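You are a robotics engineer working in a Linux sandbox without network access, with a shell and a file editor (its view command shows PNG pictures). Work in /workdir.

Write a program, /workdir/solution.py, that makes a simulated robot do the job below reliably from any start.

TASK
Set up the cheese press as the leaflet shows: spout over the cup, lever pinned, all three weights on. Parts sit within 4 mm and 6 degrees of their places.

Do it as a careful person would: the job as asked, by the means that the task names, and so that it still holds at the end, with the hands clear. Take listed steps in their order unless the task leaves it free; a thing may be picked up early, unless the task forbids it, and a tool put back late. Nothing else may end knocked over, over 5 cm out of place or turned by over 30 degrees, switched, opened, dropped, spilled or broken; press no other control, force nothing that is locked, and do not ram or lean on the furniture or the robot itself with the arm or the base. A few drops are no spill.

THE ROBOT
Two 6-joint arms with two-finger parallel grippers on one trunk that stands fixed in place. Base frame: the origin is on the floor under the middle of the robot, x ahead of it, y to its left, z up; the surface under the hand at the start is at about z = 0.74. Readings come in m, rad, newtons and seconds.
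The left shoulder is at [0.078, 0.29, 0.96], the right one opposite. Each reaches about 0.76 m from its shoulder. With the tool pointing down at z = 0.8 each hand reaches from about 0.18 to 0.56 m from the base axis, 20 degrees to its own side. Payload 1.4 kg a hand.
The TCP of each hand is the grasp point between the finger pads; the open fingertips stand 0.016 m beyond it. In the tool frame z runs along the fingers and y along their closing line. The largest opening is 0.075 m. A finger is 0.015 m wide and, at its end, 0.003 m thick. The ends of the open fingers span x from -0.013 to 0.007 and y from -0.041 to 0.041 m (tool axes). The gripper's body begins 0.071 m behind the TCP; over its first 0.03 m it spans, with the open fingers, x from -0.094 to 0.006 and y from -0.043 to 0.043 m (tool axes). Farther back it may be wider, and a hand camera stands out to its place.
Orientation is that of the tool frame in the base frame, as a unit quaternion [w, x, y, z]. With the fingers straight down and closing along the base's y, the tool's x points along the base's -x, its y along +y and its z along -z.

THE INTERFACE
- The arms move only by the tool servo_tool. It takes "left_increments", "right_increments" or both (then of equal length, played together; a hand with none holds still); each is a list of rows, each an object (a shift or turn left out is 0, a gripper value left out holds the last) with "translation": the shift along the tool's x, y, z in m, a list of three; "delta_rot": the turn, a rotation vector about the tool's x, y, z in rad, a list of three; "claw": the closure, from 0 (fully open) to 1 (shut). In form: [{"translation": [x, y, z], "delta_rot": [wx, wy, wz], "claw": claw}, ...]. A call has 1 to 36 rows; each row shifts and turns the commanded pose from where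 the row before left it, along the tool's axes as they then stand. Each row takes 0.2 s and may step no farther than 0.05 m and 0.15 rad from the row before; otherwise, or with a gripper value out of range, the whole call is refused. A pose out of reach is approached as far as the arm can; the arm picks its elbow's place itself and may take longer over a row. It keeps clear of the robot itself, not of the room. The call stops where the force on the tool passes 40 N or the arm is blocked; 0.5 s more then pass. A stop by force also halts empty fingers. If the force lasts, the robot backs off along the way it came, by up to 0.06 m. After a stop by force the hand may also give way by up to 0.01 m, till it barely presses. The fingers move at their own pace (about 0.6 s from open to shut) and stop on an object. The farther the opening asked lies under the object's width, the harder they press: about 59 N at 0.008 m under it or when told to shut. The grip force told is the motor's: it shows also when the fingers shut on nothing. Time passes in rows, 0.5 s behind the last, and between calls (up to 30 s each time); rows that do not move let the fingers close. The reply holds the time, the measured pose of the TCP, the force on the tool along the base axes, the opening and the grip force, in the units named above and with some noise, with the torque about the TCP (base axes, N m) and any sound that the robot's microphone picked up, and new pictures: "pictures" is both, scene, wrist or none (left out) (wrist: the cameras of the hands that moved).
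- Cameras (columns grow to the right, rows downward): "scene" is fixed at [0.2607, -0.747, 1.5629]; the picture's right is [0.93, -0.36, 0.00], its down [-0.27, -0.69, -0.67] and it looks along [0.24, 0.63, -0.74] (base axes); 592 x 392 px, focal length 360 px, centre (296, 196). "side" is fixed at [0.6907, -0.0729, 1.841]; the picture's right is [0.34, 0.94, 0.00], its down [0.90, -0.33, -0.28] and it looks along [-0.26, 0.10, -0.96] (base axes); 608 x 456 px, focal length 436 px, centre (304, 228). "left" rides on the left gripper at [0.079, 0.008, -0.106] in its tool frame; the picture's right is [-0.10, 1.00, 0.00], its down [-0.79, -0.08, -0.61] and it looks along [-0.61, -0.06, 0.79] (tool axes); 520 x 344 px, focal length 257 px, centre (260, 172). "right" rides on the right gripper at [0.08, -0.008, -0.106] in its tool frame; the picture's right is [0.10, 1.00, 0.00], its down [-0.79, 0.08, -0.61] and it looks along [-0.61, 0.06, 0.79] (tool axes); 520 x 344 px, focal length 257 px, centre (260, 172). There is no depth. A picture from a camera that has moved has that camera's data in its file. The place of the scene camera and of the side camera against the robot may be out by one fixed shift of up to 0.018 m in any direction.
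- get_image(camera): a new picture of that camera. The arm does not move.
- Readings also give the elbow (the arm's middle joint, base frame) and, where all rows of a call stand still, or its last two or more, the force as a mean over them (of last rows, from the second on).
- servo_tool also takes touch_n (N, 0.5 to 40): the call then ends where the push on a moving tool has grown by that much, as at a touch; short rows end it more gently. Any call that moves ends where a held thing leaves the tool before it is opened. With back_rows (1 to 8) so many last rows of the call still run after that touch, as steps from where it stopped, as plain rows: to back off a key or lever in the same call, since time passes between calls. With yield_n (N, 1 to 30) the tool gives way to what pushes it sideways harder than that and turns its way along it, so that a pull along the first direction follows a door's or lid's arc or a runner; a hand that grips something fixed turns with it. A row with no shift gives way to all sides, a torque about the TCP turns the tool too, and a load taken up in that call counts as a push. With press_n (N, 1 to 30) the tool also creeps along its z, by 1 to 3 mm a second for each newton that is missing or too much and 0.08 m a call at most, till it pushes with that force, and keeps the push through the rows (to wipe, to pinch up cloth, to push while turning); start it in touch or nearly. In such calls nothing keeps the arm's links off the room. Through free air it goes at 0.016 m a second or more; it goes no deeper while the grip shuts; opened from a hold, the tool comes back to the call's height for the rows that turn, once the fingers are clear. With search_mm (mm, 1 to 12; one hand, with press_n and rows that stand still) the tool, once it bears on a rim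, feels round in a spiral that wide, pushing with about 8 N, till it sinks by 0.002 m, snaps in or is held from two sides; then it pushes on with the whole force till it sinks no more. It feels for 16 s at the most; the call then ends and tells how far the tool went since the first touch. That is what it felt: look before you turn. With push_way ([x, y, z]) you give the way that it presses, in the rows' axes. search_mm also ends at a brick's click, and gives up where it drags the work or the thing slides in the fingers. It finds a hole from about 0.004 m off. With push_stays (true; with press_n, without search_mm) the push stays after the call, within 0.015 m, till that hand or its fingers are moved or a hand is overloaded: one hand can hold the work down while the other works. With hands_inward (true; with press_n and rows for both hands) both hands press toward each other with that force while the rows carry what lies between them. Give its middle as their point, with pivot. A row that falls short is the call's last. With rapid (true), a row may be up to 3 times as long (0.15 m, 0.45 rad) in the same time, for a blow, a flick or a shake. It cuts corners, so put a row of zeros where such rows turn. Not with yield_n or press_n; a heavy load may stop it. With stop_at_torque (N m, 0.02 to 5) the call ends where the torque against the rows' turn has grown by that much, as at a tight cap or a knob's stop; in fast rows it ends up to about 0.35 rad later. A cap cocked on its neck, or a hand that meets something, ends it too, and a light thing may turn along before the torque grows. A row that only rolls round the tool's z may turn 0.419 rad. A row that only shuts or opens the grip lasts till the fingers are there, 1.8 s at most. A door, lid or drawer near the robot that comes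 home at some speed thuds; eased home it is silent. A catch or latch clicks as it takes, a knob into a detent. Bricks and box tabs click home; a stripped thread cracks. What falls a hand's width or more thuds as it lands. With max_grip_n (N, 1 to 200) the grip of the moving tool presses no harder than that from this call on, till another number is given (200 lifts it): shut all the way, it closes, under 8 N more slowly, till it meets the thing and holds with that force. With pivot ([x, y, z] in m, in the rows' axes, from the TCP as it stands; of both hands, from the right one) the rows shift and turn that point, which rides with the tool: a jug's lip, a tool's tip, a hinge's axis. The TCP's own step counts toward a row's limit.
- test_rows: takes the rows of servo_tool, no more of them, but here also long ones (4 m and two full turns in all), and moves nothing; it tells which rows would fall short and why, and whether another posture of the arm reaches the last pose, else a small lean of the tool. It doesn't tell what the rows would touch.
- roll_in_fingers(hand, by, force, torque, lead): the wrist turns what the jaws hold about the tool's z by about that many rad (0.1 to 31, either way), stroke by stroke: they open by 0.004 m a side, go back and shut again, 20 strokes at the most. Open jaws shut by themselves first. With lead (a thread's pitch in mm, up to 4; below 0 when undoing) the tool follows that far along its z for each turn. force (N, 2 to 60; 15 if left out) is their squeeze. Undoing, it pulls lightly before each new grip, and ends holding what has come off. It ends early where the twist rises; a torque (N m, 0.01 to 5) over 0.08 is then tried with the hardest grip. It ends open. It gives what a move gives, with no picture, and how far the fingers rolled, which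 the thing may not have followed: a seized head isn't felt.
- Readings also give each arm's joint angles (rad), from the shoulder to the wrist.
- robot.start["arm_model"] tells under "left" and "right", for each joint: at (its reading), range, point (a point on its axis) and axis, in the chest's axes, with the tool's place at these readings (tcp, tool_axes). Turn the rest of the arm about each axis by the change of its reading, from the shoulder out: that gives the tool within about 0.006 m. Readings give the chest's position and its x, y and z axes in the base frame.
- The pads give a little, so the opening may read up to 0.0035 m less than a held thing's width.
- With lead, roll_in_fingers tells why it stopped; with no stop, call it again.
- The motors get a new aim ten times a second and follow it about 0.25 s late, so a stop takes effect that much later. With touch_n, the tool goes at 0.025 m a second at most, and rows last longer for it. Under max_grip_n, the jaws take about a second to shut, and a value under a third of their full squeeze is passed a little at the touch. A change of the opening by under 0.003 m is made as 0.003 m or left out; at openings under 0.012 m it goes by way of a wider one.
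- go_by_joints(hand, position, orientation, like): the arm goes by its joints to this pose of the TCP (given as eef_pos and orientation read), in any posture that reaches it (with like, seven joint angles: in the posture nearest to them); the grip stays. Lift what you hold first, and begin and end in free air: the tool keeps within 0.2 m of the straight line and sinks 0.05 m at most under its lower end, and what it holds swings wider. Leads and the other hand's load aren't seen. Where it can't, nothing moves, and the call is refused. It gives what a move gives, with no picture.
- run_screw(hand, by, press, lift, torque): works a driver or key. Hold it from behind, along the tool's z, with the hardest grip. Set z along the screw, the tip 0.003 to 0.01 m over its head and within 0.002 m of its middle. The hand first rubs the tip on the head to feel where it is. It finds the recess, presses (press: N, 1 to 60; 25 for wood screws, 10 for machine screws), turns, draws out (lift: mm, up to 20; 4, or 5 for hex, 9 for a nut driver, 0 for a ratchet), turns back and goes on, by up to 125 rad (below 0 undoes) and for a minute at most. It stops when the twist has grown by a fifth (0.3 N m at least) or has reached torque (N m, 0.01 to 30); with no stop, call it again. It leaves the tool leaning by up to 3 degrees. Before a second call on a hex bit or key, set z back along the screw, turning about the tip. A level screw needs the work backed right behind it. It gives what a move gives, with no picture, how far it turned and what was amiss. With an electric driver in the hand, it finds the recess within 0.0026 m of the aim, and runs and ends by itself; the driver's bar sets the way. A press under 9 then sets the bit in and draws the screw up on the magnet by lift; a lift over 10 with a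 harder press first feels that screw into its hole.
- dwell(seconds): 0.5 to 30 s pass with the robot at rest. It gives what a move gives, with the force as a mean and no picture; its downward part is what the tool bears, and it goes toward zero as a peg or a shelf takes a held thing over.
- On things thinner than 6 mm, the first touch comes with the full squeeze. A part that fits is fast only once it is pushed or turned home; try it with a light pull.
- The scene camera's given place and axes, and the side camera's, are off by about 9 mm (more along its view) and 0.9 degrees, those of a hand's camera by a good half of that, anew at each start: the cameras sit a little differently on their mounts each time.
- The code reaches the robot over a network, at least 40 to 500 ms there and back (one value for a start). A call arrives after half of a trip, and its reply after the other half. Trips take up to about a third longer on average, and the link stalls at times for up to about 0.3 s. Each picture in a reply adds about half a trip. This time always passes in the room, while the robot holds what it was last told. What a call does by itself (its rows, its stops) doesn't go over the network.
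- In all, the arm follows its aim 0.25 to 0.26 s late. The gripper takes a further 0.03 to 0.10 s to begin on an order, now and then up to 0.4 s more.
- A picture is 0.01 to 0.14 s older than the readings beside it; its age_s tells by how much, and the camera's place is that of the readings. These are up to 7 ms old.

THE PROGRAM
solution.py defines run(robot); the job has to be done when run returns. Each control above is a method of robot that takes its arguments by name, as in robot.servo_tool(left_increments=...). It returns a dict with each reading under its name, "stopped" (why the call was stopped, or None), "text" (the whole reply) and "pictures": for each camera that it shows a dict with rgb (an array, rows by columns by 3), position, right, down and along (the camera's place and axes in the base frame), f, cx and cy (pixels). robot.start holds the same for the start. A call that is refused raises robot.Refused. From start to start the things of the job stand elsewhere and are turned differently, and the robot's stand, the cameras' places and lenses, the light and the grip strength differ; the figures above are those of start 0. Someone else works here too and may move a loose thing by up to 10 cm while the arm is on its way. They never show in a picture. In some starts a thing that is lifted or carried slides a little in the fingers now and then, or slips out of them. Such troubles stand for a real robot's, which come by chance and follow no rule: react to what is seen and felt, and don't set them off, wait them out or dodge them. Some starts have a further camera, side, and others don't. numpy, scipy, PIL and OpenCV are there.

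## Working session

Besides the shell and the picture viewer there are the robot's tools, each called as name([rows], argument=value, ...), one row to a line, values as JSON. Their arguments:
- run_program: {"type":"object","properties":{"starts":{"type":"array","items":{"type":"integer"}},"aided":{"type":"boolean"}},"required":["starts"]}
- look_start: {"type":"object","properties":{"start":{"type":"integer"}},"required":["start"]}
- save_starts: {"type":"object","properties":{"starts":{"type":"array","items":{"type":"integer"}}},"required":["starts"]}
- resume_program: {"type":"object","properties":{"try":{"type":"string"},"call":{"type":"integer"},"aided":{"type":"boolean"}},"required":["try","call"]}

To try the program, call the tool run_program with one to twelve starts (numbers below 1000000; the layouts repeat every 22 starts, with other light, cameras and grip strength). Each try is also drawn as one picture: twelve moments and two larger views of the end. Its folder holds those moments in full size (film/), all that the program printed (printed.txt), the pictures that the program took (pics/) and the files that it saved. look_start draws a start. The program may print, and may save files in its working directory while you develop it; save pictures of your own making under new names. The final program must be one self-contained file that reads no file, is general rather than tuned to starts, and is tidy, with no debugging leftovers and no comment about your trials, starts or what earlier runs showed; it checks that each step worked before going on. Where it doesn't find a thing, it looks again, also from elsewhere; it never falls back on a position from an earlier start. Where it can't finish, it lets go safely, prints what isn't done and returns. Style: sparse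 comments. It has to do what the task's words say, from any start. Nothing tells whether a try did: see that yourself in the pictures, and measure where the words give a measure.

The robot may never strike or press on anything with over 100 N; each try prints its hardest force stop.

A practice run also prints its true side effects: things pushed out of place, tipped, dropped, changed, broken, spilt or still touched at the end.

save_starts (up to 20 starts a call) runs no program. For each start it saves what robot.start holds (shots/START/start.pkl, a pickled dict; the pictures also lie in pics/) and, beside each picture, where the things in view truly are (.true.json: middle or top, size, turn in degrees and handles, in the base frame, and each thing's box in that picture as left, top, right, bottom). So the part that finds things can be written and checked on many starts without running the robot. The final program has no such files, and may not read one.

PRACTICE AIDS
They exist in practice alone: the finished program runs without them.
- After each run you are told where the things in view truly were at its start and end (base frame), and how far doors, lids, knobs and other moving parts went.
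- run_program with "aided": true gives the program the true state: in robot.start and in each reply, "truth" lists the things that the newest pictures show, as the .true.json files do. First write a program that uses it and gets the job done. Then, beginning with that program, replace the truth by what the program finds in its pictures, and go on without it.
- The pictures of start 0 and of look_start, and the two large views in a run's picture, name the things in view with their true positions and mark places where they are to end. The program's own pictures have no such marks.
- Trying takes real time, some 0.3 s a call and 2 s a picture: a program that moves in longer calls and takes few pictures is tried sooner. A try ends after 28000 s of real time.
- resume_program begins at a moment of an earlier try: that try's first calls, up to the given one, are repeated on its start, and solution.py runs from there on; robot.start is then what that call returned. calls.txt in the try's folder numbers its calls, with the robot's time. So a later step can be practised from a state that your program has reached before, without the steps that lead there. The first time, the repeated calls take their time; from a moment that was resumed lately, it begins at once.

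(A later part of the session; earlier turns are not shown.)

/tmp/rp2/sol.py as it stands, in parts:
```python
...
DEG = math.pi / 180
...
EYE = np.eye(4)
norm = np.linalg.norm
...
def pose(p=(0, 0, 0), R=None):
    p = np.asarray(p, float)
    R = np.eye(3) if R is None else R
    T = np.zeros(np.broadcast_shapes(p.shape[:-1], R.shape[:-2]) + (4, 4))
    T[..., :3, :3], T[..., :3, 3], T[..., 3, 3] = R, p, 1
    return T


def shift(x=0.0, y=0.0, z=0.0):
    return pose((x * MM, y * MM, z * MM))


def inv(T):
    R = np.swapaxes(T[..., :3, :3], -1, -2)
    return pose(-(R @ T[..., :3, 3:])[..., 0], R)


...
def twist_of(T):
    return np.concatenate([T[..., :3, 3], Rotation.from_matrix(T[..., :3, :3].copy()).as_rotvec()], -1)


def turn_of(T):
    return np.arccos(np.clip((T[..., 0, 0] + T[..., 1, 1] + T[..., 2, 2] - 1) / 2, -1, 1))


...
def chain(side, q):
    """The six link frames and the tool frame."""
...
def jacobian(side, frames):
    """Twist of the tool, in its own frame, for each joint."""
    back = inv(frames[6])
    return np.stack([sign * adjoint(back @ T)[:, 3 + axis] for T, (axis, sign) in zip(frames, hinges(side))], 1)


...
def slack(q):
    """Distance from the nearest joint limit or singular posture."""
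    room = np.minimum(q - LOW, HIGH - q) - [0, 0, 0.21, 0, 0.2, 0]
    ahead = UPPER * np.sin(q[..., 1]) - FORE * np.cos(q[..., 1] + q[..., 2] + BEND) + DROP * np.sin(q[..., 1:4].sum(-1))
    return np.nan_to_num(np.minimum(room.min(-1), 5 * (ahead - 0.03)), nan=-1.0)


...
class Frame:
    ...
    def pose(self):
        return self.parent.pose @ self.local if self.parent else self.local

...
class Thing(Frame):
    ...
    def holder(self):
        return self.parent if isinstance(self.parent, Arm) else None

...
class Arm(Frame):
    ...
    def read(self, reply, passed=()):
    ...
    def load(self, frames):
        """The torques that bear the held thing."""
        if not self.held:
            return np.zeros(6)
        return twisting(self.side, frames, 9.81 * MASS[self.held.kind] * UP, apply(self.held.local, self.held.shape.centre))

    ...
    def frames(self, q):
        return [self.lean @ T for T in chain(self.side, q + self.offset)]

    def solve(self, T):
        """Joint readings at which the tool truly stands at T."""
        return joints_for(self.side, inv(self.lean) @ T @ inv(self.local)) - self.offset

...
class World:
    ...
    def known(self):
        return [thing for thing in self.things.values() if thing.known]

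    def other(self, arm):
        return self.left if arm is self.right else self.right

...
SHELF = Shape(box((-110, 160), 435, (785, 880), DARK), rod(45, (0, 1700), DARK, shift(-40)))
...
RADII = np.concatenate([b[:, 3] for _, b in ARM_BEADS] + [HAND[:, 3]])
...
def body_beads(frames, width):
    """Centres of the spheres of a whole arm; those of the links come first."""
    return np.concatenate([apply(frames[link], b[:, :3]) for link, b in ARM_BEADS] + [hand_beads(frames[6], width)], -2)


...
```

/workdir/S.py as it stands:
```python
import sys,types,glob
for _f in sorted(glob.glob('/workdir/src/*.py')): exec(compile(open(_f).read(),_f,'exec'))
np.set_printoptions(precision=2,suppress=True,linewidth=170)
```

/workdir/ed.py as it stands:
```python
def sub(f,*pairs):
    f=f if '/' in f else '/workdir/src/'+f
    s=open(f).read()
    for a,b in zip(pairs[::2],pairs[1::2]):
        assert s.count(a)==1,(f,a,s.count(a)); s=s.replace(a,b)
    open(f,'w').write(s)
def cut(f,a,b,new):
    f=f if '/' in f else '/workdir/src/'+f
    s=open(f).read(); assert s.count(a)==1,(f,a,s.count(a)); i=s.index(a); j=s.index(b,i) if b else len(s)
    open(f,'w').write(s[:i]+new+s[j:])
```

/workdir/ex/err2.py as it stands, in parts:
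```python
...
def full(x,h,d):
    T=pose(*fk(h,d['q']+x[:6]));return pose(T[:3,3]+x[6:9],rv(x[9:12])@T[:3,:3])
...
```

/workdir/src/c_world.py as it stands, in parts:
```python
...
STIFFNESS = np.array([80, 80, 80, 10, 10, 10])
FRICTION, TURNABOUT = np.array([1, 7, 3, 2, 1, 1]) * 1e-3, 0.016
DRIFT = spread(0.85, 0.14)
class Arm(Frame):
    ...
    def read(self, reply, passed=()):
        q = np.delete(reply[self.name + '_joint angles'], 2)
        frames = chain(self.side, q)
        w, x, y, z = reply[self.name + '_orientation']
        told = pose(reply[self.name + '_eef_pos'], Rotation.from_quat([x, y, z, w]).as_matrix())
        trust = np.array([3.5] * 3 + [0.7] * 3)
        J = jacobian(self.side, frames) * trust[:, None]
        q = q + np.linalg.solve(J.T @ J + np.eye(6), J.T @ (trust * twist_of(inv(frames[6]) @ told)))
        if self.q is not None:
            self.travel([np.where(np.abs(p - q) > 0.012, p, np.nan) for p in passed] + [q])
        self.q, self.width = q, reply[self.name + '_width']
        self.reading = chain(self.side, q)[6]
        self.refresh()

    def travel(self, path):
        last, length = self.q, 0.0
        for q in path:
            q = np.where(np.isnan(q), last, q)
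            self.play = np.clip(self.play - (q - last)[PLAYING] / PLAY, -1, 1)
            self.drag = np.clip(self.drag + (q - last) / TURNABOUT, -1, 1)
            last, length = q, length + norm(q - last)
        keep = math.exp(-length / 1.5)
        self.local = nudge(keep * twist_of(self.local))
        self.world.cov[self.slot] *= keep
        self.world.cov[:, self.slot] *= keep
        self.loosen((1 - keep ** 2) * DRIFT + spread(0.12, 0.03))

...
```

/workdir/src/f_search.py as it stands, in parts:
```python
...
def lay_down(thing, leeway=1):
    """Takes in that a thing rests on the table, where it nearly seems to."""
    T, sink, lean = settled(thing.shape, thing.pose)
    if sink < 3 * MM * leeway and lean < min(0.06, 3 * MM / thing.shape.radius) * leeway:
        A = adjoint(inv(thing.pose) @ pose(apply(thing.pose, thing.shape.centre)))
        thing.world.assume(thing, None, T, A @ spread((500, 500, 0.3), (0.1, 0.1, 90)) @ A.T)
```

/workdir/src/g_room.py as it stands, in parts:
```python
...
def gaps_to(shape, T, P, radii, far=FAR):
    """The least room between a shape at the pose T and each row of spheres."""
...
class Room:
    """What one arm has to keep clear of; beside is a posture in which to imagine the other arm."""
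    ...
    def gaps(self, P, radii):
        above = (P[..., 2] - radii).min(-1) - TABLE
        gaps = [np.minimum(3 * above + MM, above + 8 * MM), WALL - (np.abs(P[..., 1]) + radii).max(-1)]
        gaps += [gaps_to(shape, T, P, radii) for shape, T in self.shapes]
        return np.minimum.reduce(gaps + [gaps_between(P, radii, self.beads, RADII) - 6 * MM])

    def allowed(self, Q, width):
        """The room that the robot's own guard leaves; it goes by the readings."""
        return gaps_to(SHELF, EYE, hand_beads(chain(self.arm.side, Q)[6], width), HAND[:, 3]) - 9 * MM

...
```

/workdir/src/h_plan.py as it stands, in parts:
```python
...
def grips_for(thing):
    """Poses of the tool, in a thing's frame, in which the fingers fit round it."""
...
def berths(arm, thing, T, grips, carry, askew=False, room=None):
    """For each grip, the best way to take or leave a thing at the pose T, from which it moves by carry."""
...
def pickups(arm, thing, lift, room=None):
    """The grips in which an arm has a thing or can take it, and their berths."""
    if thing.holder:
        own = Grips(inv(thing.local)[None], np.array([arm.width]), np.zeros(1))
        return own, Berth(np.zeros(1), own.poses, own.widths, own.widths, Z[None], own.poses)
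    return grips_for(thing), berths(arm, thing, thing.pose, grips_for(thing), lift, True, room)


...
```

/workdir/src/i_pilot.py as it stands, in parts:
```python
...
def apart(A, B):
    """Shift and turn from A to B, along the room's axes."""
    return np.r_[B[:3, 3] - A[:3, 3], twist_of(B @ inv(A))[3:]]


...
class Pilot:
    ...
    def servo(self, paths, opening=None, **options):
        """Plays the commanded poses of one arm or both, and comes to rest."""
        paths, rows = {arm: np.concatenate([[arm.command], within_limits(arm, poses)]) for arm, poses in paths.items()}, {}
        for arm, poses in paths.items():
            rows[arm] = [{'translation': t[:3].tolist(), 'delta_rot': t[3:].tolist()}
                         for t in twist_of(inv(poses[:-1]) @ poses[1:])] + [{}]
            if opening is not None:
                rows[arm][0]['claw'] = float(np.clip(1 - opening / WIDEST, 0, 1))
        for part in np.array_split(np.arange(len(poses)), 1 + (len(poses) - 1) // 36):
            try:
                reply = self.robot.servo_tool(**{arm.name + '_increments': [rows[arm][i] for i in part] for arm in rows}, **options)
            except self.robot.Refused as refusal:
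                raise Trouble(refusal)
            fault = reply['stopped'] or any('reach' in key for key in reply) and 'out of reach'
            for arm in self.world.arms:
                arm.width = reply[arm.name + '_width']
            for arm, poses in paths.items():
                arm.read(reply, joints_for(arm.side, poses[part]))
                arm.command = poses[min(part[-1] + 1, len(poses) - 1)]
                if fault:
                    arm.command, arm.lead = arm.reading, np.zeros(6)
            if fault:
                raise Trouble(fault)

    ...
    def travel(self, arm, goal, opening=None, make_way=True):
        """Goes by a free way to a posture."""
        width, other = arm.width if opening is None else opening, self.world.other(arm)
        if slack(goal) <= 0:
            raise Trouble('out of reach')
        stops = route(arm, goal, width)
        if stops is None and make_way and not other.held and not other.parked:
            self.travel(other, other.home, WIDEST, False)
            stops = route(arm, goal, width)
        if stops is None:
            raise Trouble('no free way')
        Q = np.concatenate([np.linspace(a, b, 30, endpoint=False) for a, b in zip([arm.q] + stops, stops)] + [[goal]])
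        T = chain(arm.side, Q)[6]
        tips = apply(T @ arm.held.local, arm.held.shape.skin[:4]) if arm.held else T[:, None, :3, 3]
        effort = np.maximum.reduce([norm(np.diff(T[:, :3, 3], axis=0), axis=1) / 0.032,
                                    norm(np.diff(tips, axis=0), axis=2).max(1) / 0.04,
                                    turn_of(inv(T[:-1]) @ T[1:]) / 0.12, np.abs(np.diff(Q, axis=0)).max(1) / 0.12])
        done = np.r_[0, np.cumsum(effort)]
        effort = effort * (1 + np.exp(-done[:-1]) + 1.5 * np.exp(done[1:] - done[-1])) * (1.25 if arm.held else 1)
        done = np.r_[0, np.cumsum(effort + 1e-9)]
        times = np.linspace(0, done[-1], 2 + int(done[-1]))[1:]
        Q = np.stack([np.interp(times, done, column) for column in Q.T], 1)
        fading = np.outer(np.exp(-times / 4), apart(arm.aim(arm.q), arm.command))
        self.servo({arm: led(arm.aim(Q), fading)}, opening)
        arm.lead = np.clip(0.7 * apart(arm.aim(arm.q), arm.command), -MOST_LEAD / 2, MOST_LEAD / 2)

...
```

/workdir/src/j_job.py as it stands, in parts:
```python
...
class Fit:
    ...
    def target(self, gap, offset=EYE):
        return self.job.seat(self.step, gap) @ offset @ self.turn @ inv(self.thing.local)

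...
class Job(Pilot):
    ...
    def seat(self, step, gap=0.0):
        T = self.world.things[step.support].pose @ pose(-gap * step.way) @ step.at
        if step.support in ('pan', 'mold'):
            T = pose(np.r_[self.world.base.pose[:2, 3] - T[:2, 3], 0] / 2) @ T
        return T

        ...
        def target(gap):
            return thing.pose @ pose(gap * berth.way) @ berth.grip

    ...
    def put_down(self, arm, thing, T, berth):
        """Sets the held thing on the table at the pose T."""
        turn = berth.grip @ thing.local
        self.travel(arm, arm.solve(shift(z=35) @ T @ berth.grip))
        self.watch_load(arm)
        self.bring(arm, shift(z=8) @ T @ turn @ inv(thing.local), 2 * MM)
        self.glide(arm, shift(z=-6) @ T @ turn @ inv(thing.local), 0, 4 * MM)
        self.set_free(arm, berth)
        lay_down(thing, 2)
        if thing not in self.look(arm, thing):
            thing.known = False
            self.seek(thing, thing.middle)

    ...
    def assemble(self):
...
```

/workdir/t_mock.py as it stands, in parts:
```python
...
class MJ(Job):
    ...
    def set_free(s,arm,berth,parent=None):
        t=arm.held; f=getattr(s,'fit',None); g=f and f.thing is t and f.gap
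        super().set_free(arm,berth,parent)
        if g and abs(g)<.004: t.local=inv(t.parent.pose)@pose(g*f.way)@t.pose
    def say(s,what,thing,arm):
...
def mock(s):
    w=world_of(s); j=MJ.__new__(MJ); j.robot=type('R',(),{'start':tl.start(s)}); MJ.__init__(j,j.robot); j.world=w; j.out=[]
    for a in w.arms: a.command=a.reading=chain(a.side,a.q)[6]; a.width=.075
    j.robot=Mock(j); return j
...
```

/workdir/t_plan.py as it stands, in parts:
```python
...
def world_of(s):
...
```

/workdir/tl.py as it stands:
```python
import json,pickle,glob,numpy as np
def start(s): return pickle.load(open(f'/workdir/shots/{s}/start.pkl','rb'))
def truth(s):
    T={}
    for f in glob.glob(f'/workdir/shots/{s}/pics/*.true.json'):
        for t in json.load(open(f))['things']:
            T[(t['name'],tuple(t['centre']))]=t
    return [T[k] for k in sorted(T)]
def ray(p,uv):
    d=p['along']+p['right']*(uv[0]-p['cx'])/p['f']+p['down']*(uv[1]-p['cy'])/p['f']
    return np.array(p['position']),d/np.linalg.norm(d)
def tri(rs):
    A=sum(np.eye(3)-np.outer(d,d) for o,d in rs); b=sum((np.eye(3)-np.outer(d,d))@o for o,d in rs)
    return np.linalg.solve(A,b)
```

```bash
cd /workdir && export OMP_NUM_THREADS=1 OPENBLAS_NUM_THREADS=1 && ls -la /tmp/fric.pkl; cat > t_x.py <<'E'
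from S import *
import pickle
D=pickle.load(open('/tmp/fric.pkl','rb'))
# per joint: reading-command at rest, in free moves without grip
np.set_printoptions(precision=1,suppress=True,linewidth=200)
def sim(turn):
    drag={}; R=[]
    for r in D:
        k=(r['d'],r['side']); d=drag.get(k,np.zeros(6)); last=r['q0']
        for q in [np.where(np.abs(p-r['q1'])>.012,p,np.nan) for p in r['path'][1:]]+[r['q1']]:
            q=np.where(np.isnan(q),last,q); d=np.clip(d+(q-last)/turn,-1,1); last=q
        drag[k]=d
        if not r['grip'] and not r['fault'] and not r['claw'] and np.abs(r['path'][-1]-r['q1']).max()<.03: R.append((r['path'][-1]-r['q1'],d,np.abs(r['q1']-r['q0']).max(),r['q1']-r['q0'],r['path'][-1]-r['path'][0]))
    return [np.array(x) for x in zip(*R)]
for turn in (.002,.004,.008,.016,.03):
    e,d,m,dq,dc=sim(turn); s=m<.15
    k=(e[s]*d[s]).sum(0)/(d[s]**2).sum(0)
    print(turn,s.sum(),k*1e3,e[s].std(0)*1e3,(e[s]-k*d[s]).std(0)*1e3)
e,d,m,dq,dc=sim(.016)
for j in (1,2):
  print('joint',j)
  for lo,hi in zip([-.1,-.04,-.02,-.012,-.008,-.004,0,.004,.008,.012,.02,.04],[-.04,-.02,-.012,-.008,-.004,0,.004,.008,.012,.02,.04,.1]):
    s=(dc[:,j]>lo)&(dc[:,j]<=hi)
    if s.sum(): print(lo,hi,s.sum(),'lag %.1f sd %.1f moved %.1f of %.1f'%(e[s,j].mean()*1e3,e[s,j].std()*1e3,dq[s,j].mean()*1e3,dc[s,j].mean()*1e3))
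E
python t_x.py
```

```text
-rw-r--r-- 1 agent agent 1981474 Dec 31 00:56 /tmp/fric.pkl
0.002 361 [ 1.5  0.9 -2.4 -1.3  1.9  1.1] [4.3 7.5 9.5 8.5 5.5 5.8] [4.1 7.7 9.2 8.3 5.3 5.7]
0.004 361 [ 1.5  0.7 -2.6 -1.5  1.9  0.7] [4.3 7.5 9.5 8.5 5.5 5.8] [4.1 7.7 9.2 8.2 5.3 5.8]
0.008 361 [ 1.1  1.  -2.8 -1.4  1.9  0.2] [4.3 7.5 9.5 8.5 5.5 5.8] [4.2 7.7 9.2 8.2 5.3 5.8]
0.016 361 [ 1.   3.2 -1.3  0.1  2.5  0.5] [4.3 7.5 9.5 8.5 5.5 5.8] [4.2 7.9 9.4 8.5 5.1 5.8]
0.03 361 [ 0.9  4.3 -0.   0.9  2.4  0.6] [4.3 7.5 9.5 8.5 5.5 5.8] [4.2 7.6 9.5 8.5 5.1 5.8]
joint 1
-0.1 -0.04 30 lag -7.0 sd 4.2 moved -61.8 of -70.1
-0.04 -0.02 13 lag -6.6 sd 6.7 moved -27.0 of -28.9
-0.02 -0.012 7 lag -7.0 sd 3.0 moved -16.5 of -17.2
-0.012 -0.008 5 lag -0.8 sd 7.2 moved -9.4 of -10.2
-0.008 -0.004 20 lag -5.2 sd 7.8 moved 0.7 of -5.9
-0.004 0 85 lag 2.7 sd 6.3 moved 0.6 of -1.7
0 0.004 44 lag 5.8 sd 7.5 moved 2.9 of 1.5
0.004 0.008 12 lag 10.4 sd 6.8 moved 6.7 of 5.8
0.008 0.012 8 lag 9.0 sd 7.3 moved 7.8 of 9.9
0.012 0.02 4 lag 0.2 sd 3.7 moved 11.3 of 16.3
0.02 0.04 34 lag 7.6 sd 6.1 moved 28.4 of 31.6
0.04 0.1 127 lag 6.5 sd 5.2 moved 65.7 of 66.6
joint 2
-0.1 -0.04 36 lag -7.7 sd 9.9 moved -64.8 of -70.0
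-0.04 -0.02 9 lag -8.7 sd 6.1 moved -24.0 of -28.3
-0.02 -0.012 4 lag -21.2 sd 4.9 moved -11.8 of -15.4
-0.012 -0.008 7 lag -6.2 sd 10.2 moved -12.0 of -9.1
-0.008 -0.004 33 lag -2.6 sd 8.6 moved -7.3 of -6.0
-0.004 0 56 lag -5.4 sd 7.9 moved -1.5 of -1.9
0 0.004 58 lag 2.3 sd 8.4 moved 0.8 of 2.0
0.004 0.008 27 lag 2.0 sd 6.2 moved 6.4 of 5.8
0.008 0.012 19 lag 2.3 sd 11.5 moved 7.0 of 10.2
0.012 0.02 32 lag 0.3 sd 7.5 moved 16.3 of 15.8
0.02 0.04 54 lag -0.1 sd 8.8 moved 33.2 of 29.6
0.04 0.1 56 lag 3.6 sd 7.9 moved 56.4 of 58.5
```

```bash
cd /workdir && export OMP_NUM_THREADS=1 OPENBLAS_NUM_THREADS=1 && cat > t_x.py <<'E'
from S import *
import pickle
D=pickle.load(open('/tmp/fric.pkl','rb'))
np.set_printoptions(precision=1,suppress=True,linewidth=200)
last={};R=[]
for r in D:
    k=(r['d'],r['side']); p=last.get(k); last[k]=r
    if p is None or r['fault'] or p['fault'] or r['claw'] or p['claw']: continue
    dc=r['path'][-1]-r['path'][0]; dq=r['q1']-r['q0']
    if np.abs(dc).max()>.15: continue
    P=p['path']; 
    # last direction of the previous call, per joint, over its last 15 mrad
    s0=np.zeros(6)
    for j in range(6):
        far=np.flatnonzero(np.abs(P[:,j]-P[-1,j])>.02)
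        if len(far): s0[j]=np.sign(P[-1,j]-P[far[-1],j])
    R.append((dc,dq,s0,np.full(6,r['grip']),np.full(6,norm(np.array(r['F'])-p['F']))))
dc,dq,s0,g,F=[np.array(x) for x in zip(*R)]
print(len(dc))
E=[-.15,-.05,-.03,-.02,-.014,-.008,-.003,.003,.008,.014,.02,.03,.05,.15]
for j in range(6):
    x=dc[:,j]*s0[:,j]; y=dq[:,j]*s0[:,j]
    print('joint',j,' | '.join('%.0f:%.0f±%.0f(%d)'%(np.median(x[s])*1e3,np.median((y-x)[s])*1e3,1.5e3*np.median(np.abs((y-x)[s]-np.median((y-x)[s]))),s.sum()) for lo,hi in zip(E,E[1:]) for s in [(x>lo)&(x<=hi)&(s0[:,j]!=0)] if s.sum()>3))
E
python t_x.py
```

```text
1784
joint 0 -12:4±3(4) | -4:2±1(12) | 0:-0±2(70) | 5:-0±2(42) | 10:1±1(7) | 18:0±3(5) | 24:1±0(7) | 34:1±2(10)
joint 1 -39:21±6(8) | -23:14±5(11) | -18:16±2(25) | -10:9±3(15) | -5:6±3(34) | -0:2±2(125) | 5:0±4(56) | 10:1±4(56) | 17:-1±4(46) | 24:-1±4(85) | 37:0±3(74) | 63:0±4(64)
joint 2 -85:6±9(27) | -36:6±6(22) | -23:9±5(19) | -16:4±11(22) | -10:10±7(37) | -6:4±5(40) | 0:1±4(85) | 5:0±5(75) | 10:-2±7(79) | 16:-1±6(51) | 25:1±6(85) | 36:-1±8(95) | 66:-3±10(59)
joint 3 -65:44±36(72) | -39:32±16(109) | -25:20±8(55) | -17:16±8(28) | -11:11±11(26) | -5:3±6(50) | 0:2±4(118) | 5:-1±6(97) | 11:0±9(55) | 17:-2±11(51) | 26:-1±6(62) | 40:-3±10(104) | 69:-2±10(151)
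joint 4 -62:8±13(11) | -35:15±7(4) | -23:16±8(16) | -17:15±5(18) | -12:12±3(15) | -6:7±4(28) | -0:1±3(81) | 5:-1±4(62) | 11:-2±9(32) | 16:-8±11(13) | 27:-6±13(4) | 36:-5±2(5) | 60:3±5(6)
joint 5 -37:14±14(4) | -23:4±6(13) | -15:8±18(6) | -12:3±8(9) | -5:2±3(25) | 0:1±2(133) | 5:0±3(38) | 9:-1±6(24) | 16:3±5(4) | 41:-0±9(4) | 61:1±5(6)
```

```bash
cd /workdir && export OMP_NUM_THREADS=1 OPENBLAS_NUM_THREADS=1 && cat > t_x.py <<'E'
from S import *
import pickle
D=pickle.load(open('/tmp/fric.pkl','rb'))
np.set_printoptions(precision=1,suppress=True,linewidth=200)
def sim(F):
    st={};R=[]
    for r in D:
        k=(r['d'],r['side']); d0,p=st.get(k,(np.zeros(6),None)); d=d0
        for s in np.diff(r['path'],axis=0): d=np.clip(d+s,-F,F)
        st[k]=(d,r)
        if p is None or r['fault'] or p['fault'] or r['claw']: continue
        dc=r['path'][-1]-r['path'][0]; dq=r['q1']-r['q0']
        if np.abs(dc).max()>.2 or np.abs(dc).max()<1e-3: continue
        if not r['grip'] or np.abs(dc-dq)[3]<.025 and np.abs(r['path'][-1]-r['q1'])[3:].max()<.05: 
            J=jacobian(r['side'],chain(r['side'],r['q1'])); R.append((dc-dq-(d-d0),J@(dc-dq-(d-d0)),np.full(6,r['grip'])))
    return [np.array(x) for x in zip(*R)]
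for f in (0,1,2,3,4,5,6,7,8,10):
    e,c,g=sim(np.full(6,f*1e-3)); print(f,len(e),np.abs(e).clip(0,.015).mean(0)*1e3, np.abs(e[~g[:,0]]).clip(0,.015).mean(0)*1e3)
for F in [(0,)*6,(1,7,3,2,1,1),(2,7,3.5,4,6,3),(2,7,3,2,5,1),(2,7,3,0,0,0),(2,6,0,0,0,0)]:
    e,c,g=sim(np.array(F)*1e-3); print(F,np.percentile(norm(c[:,:3],axis=1),[50,75,90])*1e3,np.percentile(norm(c[:,3:],axis=1),[50,75,90])*1e3, np.percentile(norm(c[~g[:,0],:3],axis=1),[50,75,90])*1e3)
E
python t_x.py
```

```text
0 1691 [1.5 5.1 5.5 6.8 3.3 2.5] [1.7 4.3 5.6 5.9 2.5 2.3]
1 1691 [1.4 4.7 5.2 6.6 3.  2.2] [1.5 4.  5.4 5.7 2.3 2. ]
2 1691 [1.4 4.3 4.9 6.4 2.8 2.2] [1.5 3.8 5.2 5.7 2.2 2. ]
3 1691 [1.4 4.  4.8 6.3 2.7 2.1] [1.6 3.7 5.2 5.7 2.1 2.1]
4 1691 [1.5 3.8 4.8 6.1 2.6 2.2] [1.7 3.7 5.2 5.6 2.2 2.2]
5 1691 [1.5 3.6 4.9 6.  2.5 2.3] [1.8 3.7 5.2 5.6 2.2 2.3]
6 1691 [1.6 3.4 4.9 6.  2.5 2.3] [2.  3.6 5.2 5.6 2.3 2.5]
7 1691 [1.7 3.3 5.1 6.  2.5 2.4] [2.1 3.6 5.3 5.6 2.4 2.6]
8 1691 [1.8 3.2 5.2 6.  2.6 2.4] [2.2 3.5 5.5 5.7 2.5 2.7]
10 1691 [1.9 3.2 5.5 6.1 2.6 2.5] [2.3 3.6 5.8 5.9 2.6 2.8]
(0, 0, 0, 0, 0, 0) [2.3 5.1 9.2] [ 6.2 12.4 27.1] [1.8 2.8 5.9]
(1, 7, 3, 2, 1, 1) [1.8 3.3 5.8] [ 5.7  9.8 18.8] [1.6 2.4 3.7]
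(2, 7, 3.5, 4, 6, 3) [1.8 3.1 5.6] [ 5.6  9.7 16.4] [1.7 2.5 3.6]
(2, 7, 3, 2, 5, 1) [1.8 3.3 5.8] [ 5.6  9.8 18.4] [1.6 2.5 3.7]
(2, 7, 3, 0, 0, 0) [1.9 3.4 6. ] [ 6.  10.7 21.1] [1.6 2.5 3.7]
(2, 6, 0, 0, 0, 0) [2.  3.9 7. ] [ 6.  11.  23.1] [1.7 2.6 4.1]
```

```bash
cd /workdir && export OMP_NUM_THREADS=1 OPENBLAS_NUM_THREADS=1 && python - <<'E'
from ed import sub
sub('src/c_world.py',"FRICTION, TURNABOUT = np.array([1, 7, 3, 2, 1, 1]) * 1e-3, 0.016","FRICTION, TURNABOUT = np.array([2, 7, 3.5, 4, 6, 3]) * 1e-3, 0.003")
sub('src/c_world.py',"""            self.drag = np.clip(self.drag + (q - last) / TURNABOUT, -1, 1)
""","")
sub('src/c_world.py',"""        if self.q is not None:
            self.travel(""","""        for step in np.diff(passed, axis=0):
            self.drag = np.clip(self.drag + step / FRICTION, -1, 1)
        if self.q is not None:
            self.travel(""")
sub('src/i_pilot.py',"arm.command, arm.lead = arm.reading, np.zeros(6)","arm.command, arm.lead, arm.drag = arm.reading, np.zeros(6), np.zeros(6)")
E
grep -n "aim(" src/*.py
```

```text
src/c_world.py:150:    def aim(self, q, force=np.zeros(3), point=np.zeros(3)):
src/i_pilot.py:85:        fading = np.outer(np.exp(-times / 4), apart(arm.aim(arm.q), arm.command))
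src/i_pilot.py:86:        self.servo({arm: led(arm.aim(Q), fading)}, opening)
src/i_pilot.py:87:        arm.lead = np.clip(0.7 * apart(arm.aim(arm.q), arm.command), -MOST_LEAD / 2, MOST_LEAD / 2)
src/i_pilot.py:97:            aims = {arm: led(arm.aim(arm.solve(T), *push), arm.lead) for arm, (T, *push) in move.items()}
src/i_pilot.py:106:        arm.lead = np.clip(arm.lead + learn * (apart(arm.aim(arm.q), arm.command) - arm.lead), -MOST_LEAD, MOST_LEAD)
```

```bash
cd /workdir && export OMP_NUM_THREADS=1 OPENBLAS_NUM_THREADS=1 && python - <<'E'
from ed import sub
sub('src/i_pilot.py',"turn_of(inv(T[:-1]) @ T[1:]) / 0.12,","turn_of(inv(T[:-1]) @ T[1:]) / 0.11,")
E
(python t_mock.py 0 1 2 3 4 5 6 7 8 9 10 > /tmp/m1.txt 2>&1 & python t_mock.py 11 12 13 14 15 16 17 18 19 20 21 > /tmp/m2.txt 2>&1; wait); cat /tmp/m1.txt /tmp/m2.txt | cut -c1-600
```

```text
L0 658s cpu 22 left [] | 
L1 803s cpu 24 left [] | TROUBLE weight 1: it is not in its place @advance | TROUBLE weight 2: it is not in its place @advance | TROUBLE weight 3: it is not in its place @advance
L2 753s cpu 22 left [] | TROUBLE weight 1: it is not in its place @advance | TROUBLE weight 3: it is not in its place @advance
L3 653s cpu 26 left [] | 
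L4 686s cpu 23 left [] | 
L5 675s cpu 22 left [] | 
L6 784s cpu 32 left [] | ASIDE weight 3
L7 748s cpu 22 left [] | 
L8 554s cpu 21 left ['weight 2'] | TROUBLE weight 2: no way to grip it @advance | SEEK weight 2 | STOP weight 2: no way to grip it
L9 770s cpu 25 left [] | TROUBLE weight 3: it is not in its place @advance
L10 492s cpu 25 left ['pin'] | TROUBLE pin: no way to grip it @advance | SEEK pin | STOP pin: no way to grip it
L11 712s cpu 24 left [] | 
L12 763s cpu 23 left [] | TROUBLE weight 3: it is not in its place @advance
L13 336s cpu 11 left ['plunger'] | TROUBLE plunger: no way to grip it @advance | SEEK plunger | STOP plunger: no way to grip it
L14 700s cpu 38 left [] | 
L15 908s cpu 26 left [] | ASIDE spindle | TROUBLE weight 1: it is not in its place @advance | TROUBLE weight 2: it is not in its place @advance | TROUBLE weight 3: it is not in its place @advance
L16 840s cpu 32 left [] | TROUBLE weight 2: it is not in its place @advance | TROUBLE weight 3: it is not in its place @advance
L17 669s cpu 23 left [] | 
L18 840s cpu 35 left [] | TROUBLE weight 3: it is not in its place @advance
L19 661s cpu 22 left [] | 
L20 803s cpu 20 left [] | TROUBLE weight 2: it is not in its place @advance | TROUBLE weight 3: it is not in its place @advance
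L21 681s cpu 26 left [] | 
```

```bash
cd /workdir && export OMP_NUM_THREADS=1 OPENBLAS_NUM_THREADS=1 && cat > t_x.py <<'E'
from t_mock import *
np.set_printoptions(precision=1,suppress=True,linewidth=200)
_m=Job.misfit
def mf(j,t,s):
    r=_m(j,t,s)
    if r[0]<.03 and t.name==sys.argv[2]: print(t.name,twist_of(inv(j.seat(s))@t.pose)[:3]*1e3,r[0]*1e3,r[1]/DEG,r[2]/DEG)
    return r
Job.misfit=mf
def wrap(n):
    f=getattr(Fit,n)
    def g(s,*a):
        r=f(s,*a)
        if s.thing.name==sys.argv[2]: print('  ',n,a,r,'gap %.1f'%(s.gap*1e3),apart(s.target(s.gap),s.arm.tool)*1e3,s.arm.lead*1e3,s.arm.drag,slack(s.arm.q))
        return r
    setattr(Fit,n,g)
for n in ('slide','press','tip_in','enter','withdraw','line_up'): wrap(n)
_g=Pilot.glide
def gl(j,arm,T,*a,**k):
    _g(j,arm,T,*a,**k)
    if arm.held and arm.held.name==sys.argv[2]: print('     glide',apart(T,arm.tool)*1e3,arm.lead*1e3,arm.drag,arm.q)
Pilot.glide=gl
j=mock(int(sys.argv[1]))
try: j.assemble()
except Trouble: pass
print(j.out)
E
python t_x.py 1 "weight 1" | uniq | cut -c1-200| head -40
```

```text
     glide [-1.7 -1.3 -1.2 -7.9  9.  -1.2] [ 0.1 -0.1  0.1 -0.2 -0.7  0.1] [-0.1 -1.  -1.   1.  -1.   0. ] [-0.8  0.2  2.5  0.4  0.8 -1.4]
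     glide [-0.2 -0.  -0.1 -0.2  1.1 -0. ] [ 0.4  0.1  0.4  0.5 -2.5 -0.1] [ 1.  -1.   1.  -1.   1.   0.9] [ 0.3  0.7  0.8  0.9  1.2 -0.4]
   line_up (0.067, 0.002, 2) None gap 66.8 [-0.2 -0.   0.  -0.2  1.1 -0. ] [ 0.4  0.1  0.4  0.5 -2.5 -0.1] [ 1.  -1.   1.  -1.   1.   0.9] 0.3602129360339429
     glide [-0.1 -0.  -0.1 -0.   0.4 -0.1] [ 0.5  0.1  0.5  0.6 -2.7 -0.1] [ 1.  -1.   1.  -1.   1.   0.8] [ 0.3  0.7  0.8  0.9  1.2 -0.4]
   line_up (0.062, 0.0009000000000000001, 5) None gap 61.9 [-0.1 -0.   0.  -0.   0.4 -0.1] [ 0.5  0.1  0.5  0.6 -2.7 -0.1] [ 1.  -1.   1.  -1.   1.   0.8] 0.396284500198787
     glide [-0.  -0.  -0.  -0.   0.2 -0. ] [ 0.5  0.1  0.5  0.6 -2.8 -0.1] [ 1.  -1.   1.  -1.   1.   0.8] [ 0.3  0.7  0.9  0.8  1.2 -0.4]
     glide [-0.  -0.  -0.  -0.   0.1 -0. ] [ 0.5  0.1  0.5  0.6 -2.8 -0.1] [ 1.  -1.   1.  -1.   1.   0.8] [ 0.3  0.7  1.   0.8  1.2 -0.4]
     glide [-0.  -0.  -0.  -0.   0.1  0. ] [ 0.5  0.1  0.5  0.6 -2.8 -0.1] [ 1.  -1.   1.  -1.   1.   0.8] [ 0.3  0.7  1.   0.7  1.2 -0.4]
     glide [-0.  -0.  -0.  -0.1  0.   0.1] [ 0.5  0.1  0.5  0.6 -2.9 -0.1] [ 1.  -1.   1.  -1.   1.   0.8] [ 0.3  0.7  1.1  0.7  1.2 -0.4]
     glide [-0.  -0.  -0.  -0.1 -0.   0.1] [ 0.5  0.1  0.5  0.6 -2.9 -0.1] [ 1.  -1.   1.  -1.   1.   0.9] [ 0.3  0.7  1.1  0.6  1.2 -0.4]
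     glide [-0.  -0.   0.   0.  -0.1 -0. ] [ 0.5  0.1  0.5  0.6 -2.9 -0.1] [ 1. -1.  1. -1.  1.  1.] [ 0.3  0.7  1.2  0.6  1.2 -0.4]
   slide (0,) True gap 0.9 [-0.  -0.  -0.   0.  -0.1 -0. ] [ 0.5  0.1  0.5  0.6 -2.9 -0.1] [ 1. -1.  1. -1.  1.  1.] 0.7090307207653856
   press (1.5,) None gap -0.0 [ 0.   0.  -0.   0.2 -0.5 -0. ] [ 0.5  0.1  0.5  0.6 -2.9 -0.1] [ 1.  -0.6  0.9 -0.9  1.   1. ] 0.7132664065201433
     glide [-0.  0.  0.  0.  0. -0.] [ 0.4  0.1  0.4  0.5 -2.5 -0.1] [ 1.  -0.7  0.  -0.   1.   1. ] [ 0.3  0.7  1.2  0.6  1.2 -0.4]
   enter () True gap 0.0 [ 0.   0.  -0.   0.2 -0.5 -0.1] [ 0.4  0.1  0.4  0.5 -2.5 -0.1] [ 1.  -0.7  0.  -0.   1.   1. ] 0.7132661793152666
weight 1 [-1.5  0.9  4.2] 4.4976433371990145 0.7934862112962295 0.0
     glide [ 0.  -0.9 -1.5 -4.9  3.6 -5.5] [ 0.2 -0.   0.2  0.1 -1.2 -0.4] [ 0.7 -1.  -1.   1.  -0.4  0.8] [ 0.3  0.5  1.3  0.3  1.1 -0.3]
     glide [-0.2  0.2 -0.   0.5  0.8 -0. ] [ 0.3  0.   0.4  0.3 -1.7 -0.3] [ 0.1  1.   1.  -1.  -1.  -0.3] [ 0.3  0.5  1.4  0.3  1.1 -0.3]
   line_up (0.067, 0.002, 2) None gap 67.0 [-0.2  0.2  0.   0.5  0.8 -0. ] [ 0.3  0.   0.4  0.3 -1.7 -0.3] [ 0.1  1.   1.  -1.  -1.  -0.3] 0.8491412577062507
     glide [-0.1  0.2 -0.   0.5  0.7 -0. ] [ 0.3  0.   0.4  0.3 -1.8 -0.3] [-0.1  1.   1.  -1.  -0.9 -0.9] [ 0.3  0.5  1.4  0.3  1.1 -0.3]
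   line_up (0.062, 0.0009000000000000001, 5) None gap 62.0 [-0.1  0.2  0.   0.5  0.7 -0. ] [ 0.3  0.   0.4  0.3 -1.8 -0.3] [-0.1  1.   1.  -1.  -0.9 -0.9] 0.8491412577062507
     glide [-0.1  0.1 -0.   0.2  0.2  0.3] [ 0.3  0.   0.4  0.3 -1.9 -0.3] [-0.3  1.   1.  -1.  -0.9 -1. ] [ 0.3  0.5  1.5  0.2  1.1 -0.3]
     glide [-0.1  0.1 -0.   0.1  0.1  0.3] [ 0.3  0.   0.4  0.2 -2.  -0.2] [-0.5  1.   1.  -1.  -0.8 -1. ] [ 0.3  0.5  1.5  0.2  1.1 -0.3]
     glide [-0.1  0.1 -0.   0.1  0.1  0.3] [ 0.3  0.   0.4  0.2 -2.  -0.2] [-0.6  1.   1.  -1.  -0.6 -1. ] [ 0.3  0.5  1.5  0.2  1.1 -0.3]
     glide [-0.   0.1 -0.   0.2  0.1  0.3] [ 0.3  0.   0.4  0.2 -2.  -0.2] [-0.6  1.   1.  -1.  -0.5 -1. ] [ 0.3  0.5  1.5  0.1  1.1 -0.3]
     glide [-0.   0.  -0.   0.2  0.1  0.3] [ 0.3  0.   0.4  0.2 -2.  -0.2] [-0.6  1.   1.  -1.  -0.3 -1. ] [ 0.3  0.5  1.6  0.1  1.1 -0.3]
     glide [-0.   0.  -0.   0.2  0.1  0.3] [ 0.3  0.   0.4  0.2 -2.1 -0.2] [-0.6  1.   1.  -1.  -0.1 -0.9] [ 0.3  0.5  1.6  0.1  1.1 -0.3]
   slide (0,) True gap 0.9 [-0.   0.  -0.   0.2  0.1  0.3] [ 0.3  0.   0.4  0.2 -2.1 -0.2] [-0.6  1.   1.  -1.  -0.1 -0.9] 0.8491412577062507
   press (1.5,) None gap -0.0 [-0.   0.  -0.   0.2  0.1  0.3] [ 0.3  0.   0.4  0.2 -2.1 -0.2] [-0.5  1.   0.9 -0.9  0.2 -0.9] 0.8491239172942202
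     glide [-0.  0.  0.  0.  0.  0.] [ 0.3  0.   0.4  0.3 -1.7 -0.3] [-0.5  0.8  0.3  0.   0.2 -0.8] [ 0.3  0.5  1.6  0.1  1.1 -0.3]
   enter () True gap -0.0 [-0.   0.  -0.   0.2  0.1  0.3] [ 0.3  0.   0.4  0.3 -1.7 -0.3] [-0.5  0.8  0.3  0.   0.2 -0.8] 0.8491239160887836
weight 1 [-1.   0.6  1.7] 2.046014179486766 0.44099957512973414 0.0
weight 1 [-0.1  0.1  0. ] 0.16157044617467384 0.0029309037068484763 0.0
['TROUBLE weight 1: it is not in its place @advance', 'TROUBLE weight 2: it is not in its place @advance', 'TROUBLE weight 3: it is not in its place @advance']
```

```bash
cd /workdir && export OMP_NUM_THREADS=1 OPENBLAS_NUM_THREADS=1 && python - <<'E'
s=open('t_mock.py').read()
s=s.replace("""        super().set_free(arm,berth,parent)
        if g and abs(g)<.004: t.local=inv(t.parent.pose)@pose(g*f.way)@t.pose""","""        T=t.pose; super().set_free(arm,berth,parent)
        if g and abs(g)<.004: t.local=inv(t.parent.pose)@pose(g*f.way)@T""")
open('t_mock.py','w').write(s)
E
V=1 python t_mock.py 10 8 | tr '|' '\n' | grep -v "take\|down" ; V=1 python t_mock.py 10 8 | cut -c1-1500
```

```text
L10 491s cpu 27 left ['pin'] 
 TROUBLE pin: no way to grip it @advance 
 SEEK pin 
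 STOP pin: no way to grip it
L8 554s cpu 21 left ['weight 2'] 
 TROUBLE weight 2: no way to grip it @advance 
 SEEK weight 2 
 STOP weight 2: no way to grip it
L10 491s cpu 26 left ['pin'] | take cup l 0 | take pan l 31 | take mol l 68 | take fol l 103 | take pos r 145 | take bar l 201 | take bar r 221 | take plu r 279 | down plu r 295 | take plu l 317 | take lev r 365 | take lev l 388 | take pin r 457 | down pin r 471 | TROUBLE pin: no way to grip it @advance | SEEK pin | STOP pin: no way to grip it
L8 554s cpu 21 left ['weight 2'] | take cup r 0 | take pan l 46 | take mol l 85 | take fol l 119 | take pos r 160 | take bar l 216 | take plu r 274 | take lev r 321 | take pin l 372 | take lev r 409 | take spi r 452 | take wei r 506 | TROUBLE weight 2: no way to grip it @advance | SEEK weight 2 | STOP weight 2: no way to grip it
```

```bash
cd /workdir && export OMP_NUM_THREADS=1 OPENBLAS_NUM_THREADS=1 && cat > t_x.py <<'E'
from t_mock import *
np.set_printoptions(precision=3,suppress=True,linewidth=200)
_p=M.plan
def pl(thing,goal,carry,lift,fitters,*a):
    m=_p(thing,goal,carry,lift,fitters,*a)
    if thing.name==sys.argv[2]:
        print('plan',thing.middle,thing.pose[2,:3],thing.holder and thing.holder.name,m and (m.kind,m.cost,m.arm.name,m.at[:3,3]))
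        if not m:
            for arm in thing.world.arms:
                print(arm.name,np.sort(pickups(arm,thing,lift)[1].cost)[:4],np.sort(berths(arm,thing,goal,grips_for(thing),carry).cost)[:4],arm.parked)
            pickle.dump((thing.pose,),open('/tmp/x.pkl','wb'))
            for t in thing.world.known(): print(t.name,t.middle,end='; ')
            sys.exit()
    return m
import pickle
M.plan=pl
j=mock(int(sys.argv[1]))
try: j.assemble()
except Trouble: pass
print(j.out)
E
python t_x.py 10 pin & python t_x.py 8 "weight 2" > /tmp/o2; wait; echo; cat /tmp/o2; grep -n "def lay_down" -A16 src/f_search.py
```

```text
plan [0.323 0.09  0.749] [0. 0. 1.] None ('relay', np.float64(4.7905629138588735), 'right', array([ 0.255, -0.213,  0.749]))
plan [0.323 0.09  0.794] [-0.001 -0.001  1.   ] right ('relay', np.float64(4.484739892380839), 'right', array([ 0.26 , -0.134,  0.749]))
plan [ 0.259 -0.134  0.743] [ 0.002 -0.002  1.   ] None None
left [inf inf inf inf] [0.633 0.633 0.633 0.758] True
right [inf inf inf inf] [1.422 1.425 1.431 1.472] False
base [0.528 0.14  0.844]; leaflet [0.882 0.137 0.872]; cup [0.447 0.149 0.762]; pan [0.539 0.139 0.798]; mold [0.559 0.137 0.822]; follower [0.559 0.137 0.846]; post [0.55  0.047 0.857]; bar [0.559 0.137 0.889]; plunger [0.559 0.137 0.904]; lever [0.554 0.081 0.927]; pin [ 0.259 -0.134  0.743]; spindle [ 0.735 -0.277  0.78 ]; weight 1 [ 0.584 -0.389  0.747]; weight 2 [ 0.325 -0.289  0.747]; weight 3 [ 0.337 -0.123  0.747]; 
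plan [ 0.211 -0.305  0.747] [0. 0. 1.] None None
left [inf inf inf inf] [0.416 0.427 0.477 0.612] True
right [inf inf inf inf] [0.417 0.427 0.477 0.538] False
base [0.468 0.126 0.844]; leaflet [0.822 0.127 0.872]; cup [0.387 0.125 0.762]; pan [0.479 0.126 0.798]; mold [0.499 0.127 0.822]; follower [0.5   0.127 0.846]; post [0.501 0.037 0.857]; bar [0.5   0.127 0.889]; plunger [0.5   0.127 0.904]; lever [0.5   0.071 0.927]; pin [0.49  0.216 0.927]; spindle [ 0.503 -0.074  0.958]; weight 1 [ 0.503 -0.074  0.948]; weight 2 [ 0.211 -0.305  0.747]; weight 3 [ 0.23  -0.174  0.747]; 252:def lay_down(thing, leeway=1):
253-    """Takes in that a thing rests on the table, where it nearly seems to."""
254-    T, sink, lean = settled(thing.shape, thing.pose)
255-    if sink < 3 * MM * leeway and lean < min(0.06, 3 * MM / thing.shape.radius) * leeway:
256-        A = adjoint(inv(thing.pose) @ pose(apply(thing.pose, thing.shape.centre)))
257-        thing.world.assume(thing, None, T, A @ spread((500, 500, 0.3), (0.1, 0.1, 90)) @ A.T)
```

```bash
cd /workdir && export OMP_NUM_THREADS=1 OPENBLAS_NUM_THREADS=1 && python - <<'E'
from ed import sub
sub('src/j_job.py',"lay_down(thing, 2)","lay_down(thing, 3)")
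E
cat > t_x.py <<'E'
from t_plan import *
np.set_printoptions(precision=1,suppress=True,linewidth=200)
w=world_of(8)
for n in ('weight 1','weight 2','weight 3'): print(n,w.things[n].middle*1e3)
t=w.things['weight 2']; g=grips_for(t)
for arm in w.arms:
    room=Room(arm,[t],w.other(arm).home)
    G=(t.turns[:,None]@g.poses).reshape(-1,4,4); W=np.tile(g.widths,len(t.turns)); T=t.pose@G
    Q=arm.solve(T); sl=np.minimum(slack(Q),slack(arm.solve(shift(z=45)@T))); ok=sl>.05
    Q,T,W,sl=Q[ok],T[ok],W[ok],sl[ok]
    al=room.allowed(Q,W+.012); P=body_beads(arm.frames(Q),W+.012); ga=room.gaps(P,RADII); sh=gaps_to(SHELF,EYE,P,RADII)
    print(arm.name,ok.sum())
    for i in np.argsort(-np.minimum(al,ga))[:8]: print('  pitch %.0f yaw %.0f'%(math.acos(-T[i,2,2])/DEG,math.atan2(T[i,1,2],T[i,0,2])/DEG),'slack %.2f allowed %.1f gaps %.1f shelf %.1f'%(sl[i],al[i]*1e3,ga[i]*1e3,sh[i]*1e3),W[i],Q[i])
E
python t_x.py; grep -l "keeps clear\|robot itself\|own body" runs/*/log.txt | head; grep -h '!!' runs/016*/log.txt | cut -c1-260 | sed 's/^ *[0-9]* *[0-9.]* *//' | sort | uniq -c | sort -rn | head -20
```

```text
weight 1 [ 303.  -460.   747.5]
weight 2 [ 211.  -305.   747.5]
weight 3 [ 230.  -174.   747.5]
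left 434
  pitch 45 yaw -121 slack 0.19 allowed -10.9 gaps -0.9 shelf -0.9 0.052000000000000005 [ 1.2  1.3  0.7  0.6  1.  -0.7]
  pitch 45 yaw -121 slack 0.19 allowed -11.0 gaps -2.1 shelf -0.9 0.052000000000000005 [ 1.2  1.3  0.7  0.6  1.  -0.7]
  pitch 45 yaw -121 slack 0.19 allowed -11.3 gaps -3.9 shelf -1.3 0.052000000000000005 [ 1.2  1.3  0.7  0.6  1.  -0.7]
  pitch 45 yaw -121 slack 0.20 allowed -11.4 gaps -9.2 shelf -1.3 0.052000000000000005 [ 1.2  1.4  0.7  0.5  1.  -0.7]
  pitch 45 yaw -106 slack 0.53 allowed -15.5 gaps -5.5 shelf -5.5 0.052000000000000005 [ 1.2  1.2  1.   0.3  1.1 -0.5]
  pitch 45 yaw -106 slack 0.53 allowed -15.5 gaps -5.5 shelf -5.5 0.052000000000000005 [ 1.2  1.2  1.   0.2  1.1 -0.5]
  pitch 45 yaw -106 slack 0.53 allowed -15.7 gaps -5.6 shelf -5.6 0.052000000000000005 [ 1.2  1.2  1.   0.2  1.1 -0.5]
  pitch 45 yaw -106 slack 0.53 allowed -15.7 gaps -9.2 shelf -5.6 0.052000000000000005 [ 1.2  1.2  1.   0.2  1.1 -0.5]
right 840
  pitch 30 yaw 179 slack 0.58 allowed 11.8 gaps -1.5 shelf 21.4 0.052000000000000005 [-0.   0.7  2.2  0.8  1.6 -0. ]
  pitch 30 yaw 164 slack 0.58 allowed 10.4 gaps -1.5 shelf 20.0 0.052000000000000005 [-0.1  0.7  2.2  0.8  1.5  0.1]
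  pitch 30 yaw -166 slack 0.59 allowed 10.6 gaps -1.5 shelf 20.2 0.052000000000000005 [ 0.1  0.7  2.2  0.8  1.6 -0.1]
  pitch 30 yaw 149 slack 0.61 allowed 9.8 gaps -1.5 shelf 19.4 0.052000000000000005 [-0.3  0.7  2.2  0.8  1.4  0.2]
  pitch 30 yaw -151 slack 0.62 allowed 9.9 gaps -1.5 shelf 19.5 0.052000000000000005 [ 0.2  0.7  2.2  0.8  1.7 -0.3]
  pitch 30 yaw 134 slack 0.58 allowed 10.1 gaps -1.5 shelf 19.7 0.052000000000000005 [-0.4  0.7  2.3  0.7  1.4  0.4]
  pitch 30 yaw -136 slack 0.57 allowed 10.0 gaps -1.5 shelf 19.6 0.052000000000000005 [ 0.3  0.7  2.3  0.7  1.8 -0.4]
  pitch 30 yaw 119 slack 0.50 allowed 6.6 gaps -1.5 shelf 16.9 0.052000000000000005 [-0.5  0.6  2.3  0.6  1.3  0.5]
      2 !! servo_tool {'stopped': 'stopped in row 5 (right hand): the force on the tool passed its limit at 40 N (the readings are from after the stop); the commanded pose is now the measured one', 'right hand out of reach, approached as far as the arm 
      2 !! servo_tool {'right hand out of reach, approached as far as the arm can': "row 1 (row 1: the arm would meet the robot's body; short by 0.004 m and 0.0 rad)"}
      1 !! servo_tool {'stopped': 'stopped in row 7 (left hand): the held thing left the tool; the commanded pose is now the measured one'}
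      1 !! servo_tool {'stopped': 'stopped in row 6 (left hand): the held thing left the tool; the commanded pose is now the measured one'}
      1 !! servo_tool {'stopped': 'stopped in row 14 (left hand): the held thing left the tool; the commanded pose is now the measured one', 'heard': 'thud'}
      1 !! servo_tool {'right hand out of reach, approached as far as the arm can': "row 2 (row 2: the arm would meet the robot's body; short by 0.008 m and 0.0 rad)"}
      1 !! servo_tool {'right hand out of reach, approached as far as the arm can': "row 2 (row 2: the arm would meet the robot's body; short by 0.006 m and 0.0 rad)"}
      1 !! servo_tool {'right hand out of reach, approached as far as the arm can': "row 1 (row 1: the arm would meet the robot's body; short by 0.005 m and 0.0 rad)"}
      1 !! servo_tool {'left hand out of reach, approached as far as the arm can': "row 34 (row 34: the arm would meet the robot's body; short by 0.004 m and 0.017 rad)"}
      1 !! servo_tool {'left hand out of reach, approached as far as the arm can': "row 2 (row 2: the arm would meet the robot's body; short by 0.009 m and 0.0 rad)"}
      1 !! servo_tool {'left hand out of reach, approached as far as the arm can': "row 1 (row 1: the arm would meet the robot's body; short by 0.01 m and 0.0 rad)"}
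      1 !! servo_tool {'left hand out of reach, approached as far as the arm can': "row 1 (row 1: the arm would meet the robot's body; short by 0.006 m and 0.0 rad)"}
      1 !! servo_tool {'left hand out of reach, approached as far as the arm can': "row 1 (row 1: the arm would meet the robot's body; short by 0.004 m and 0.0 rad)"}
```

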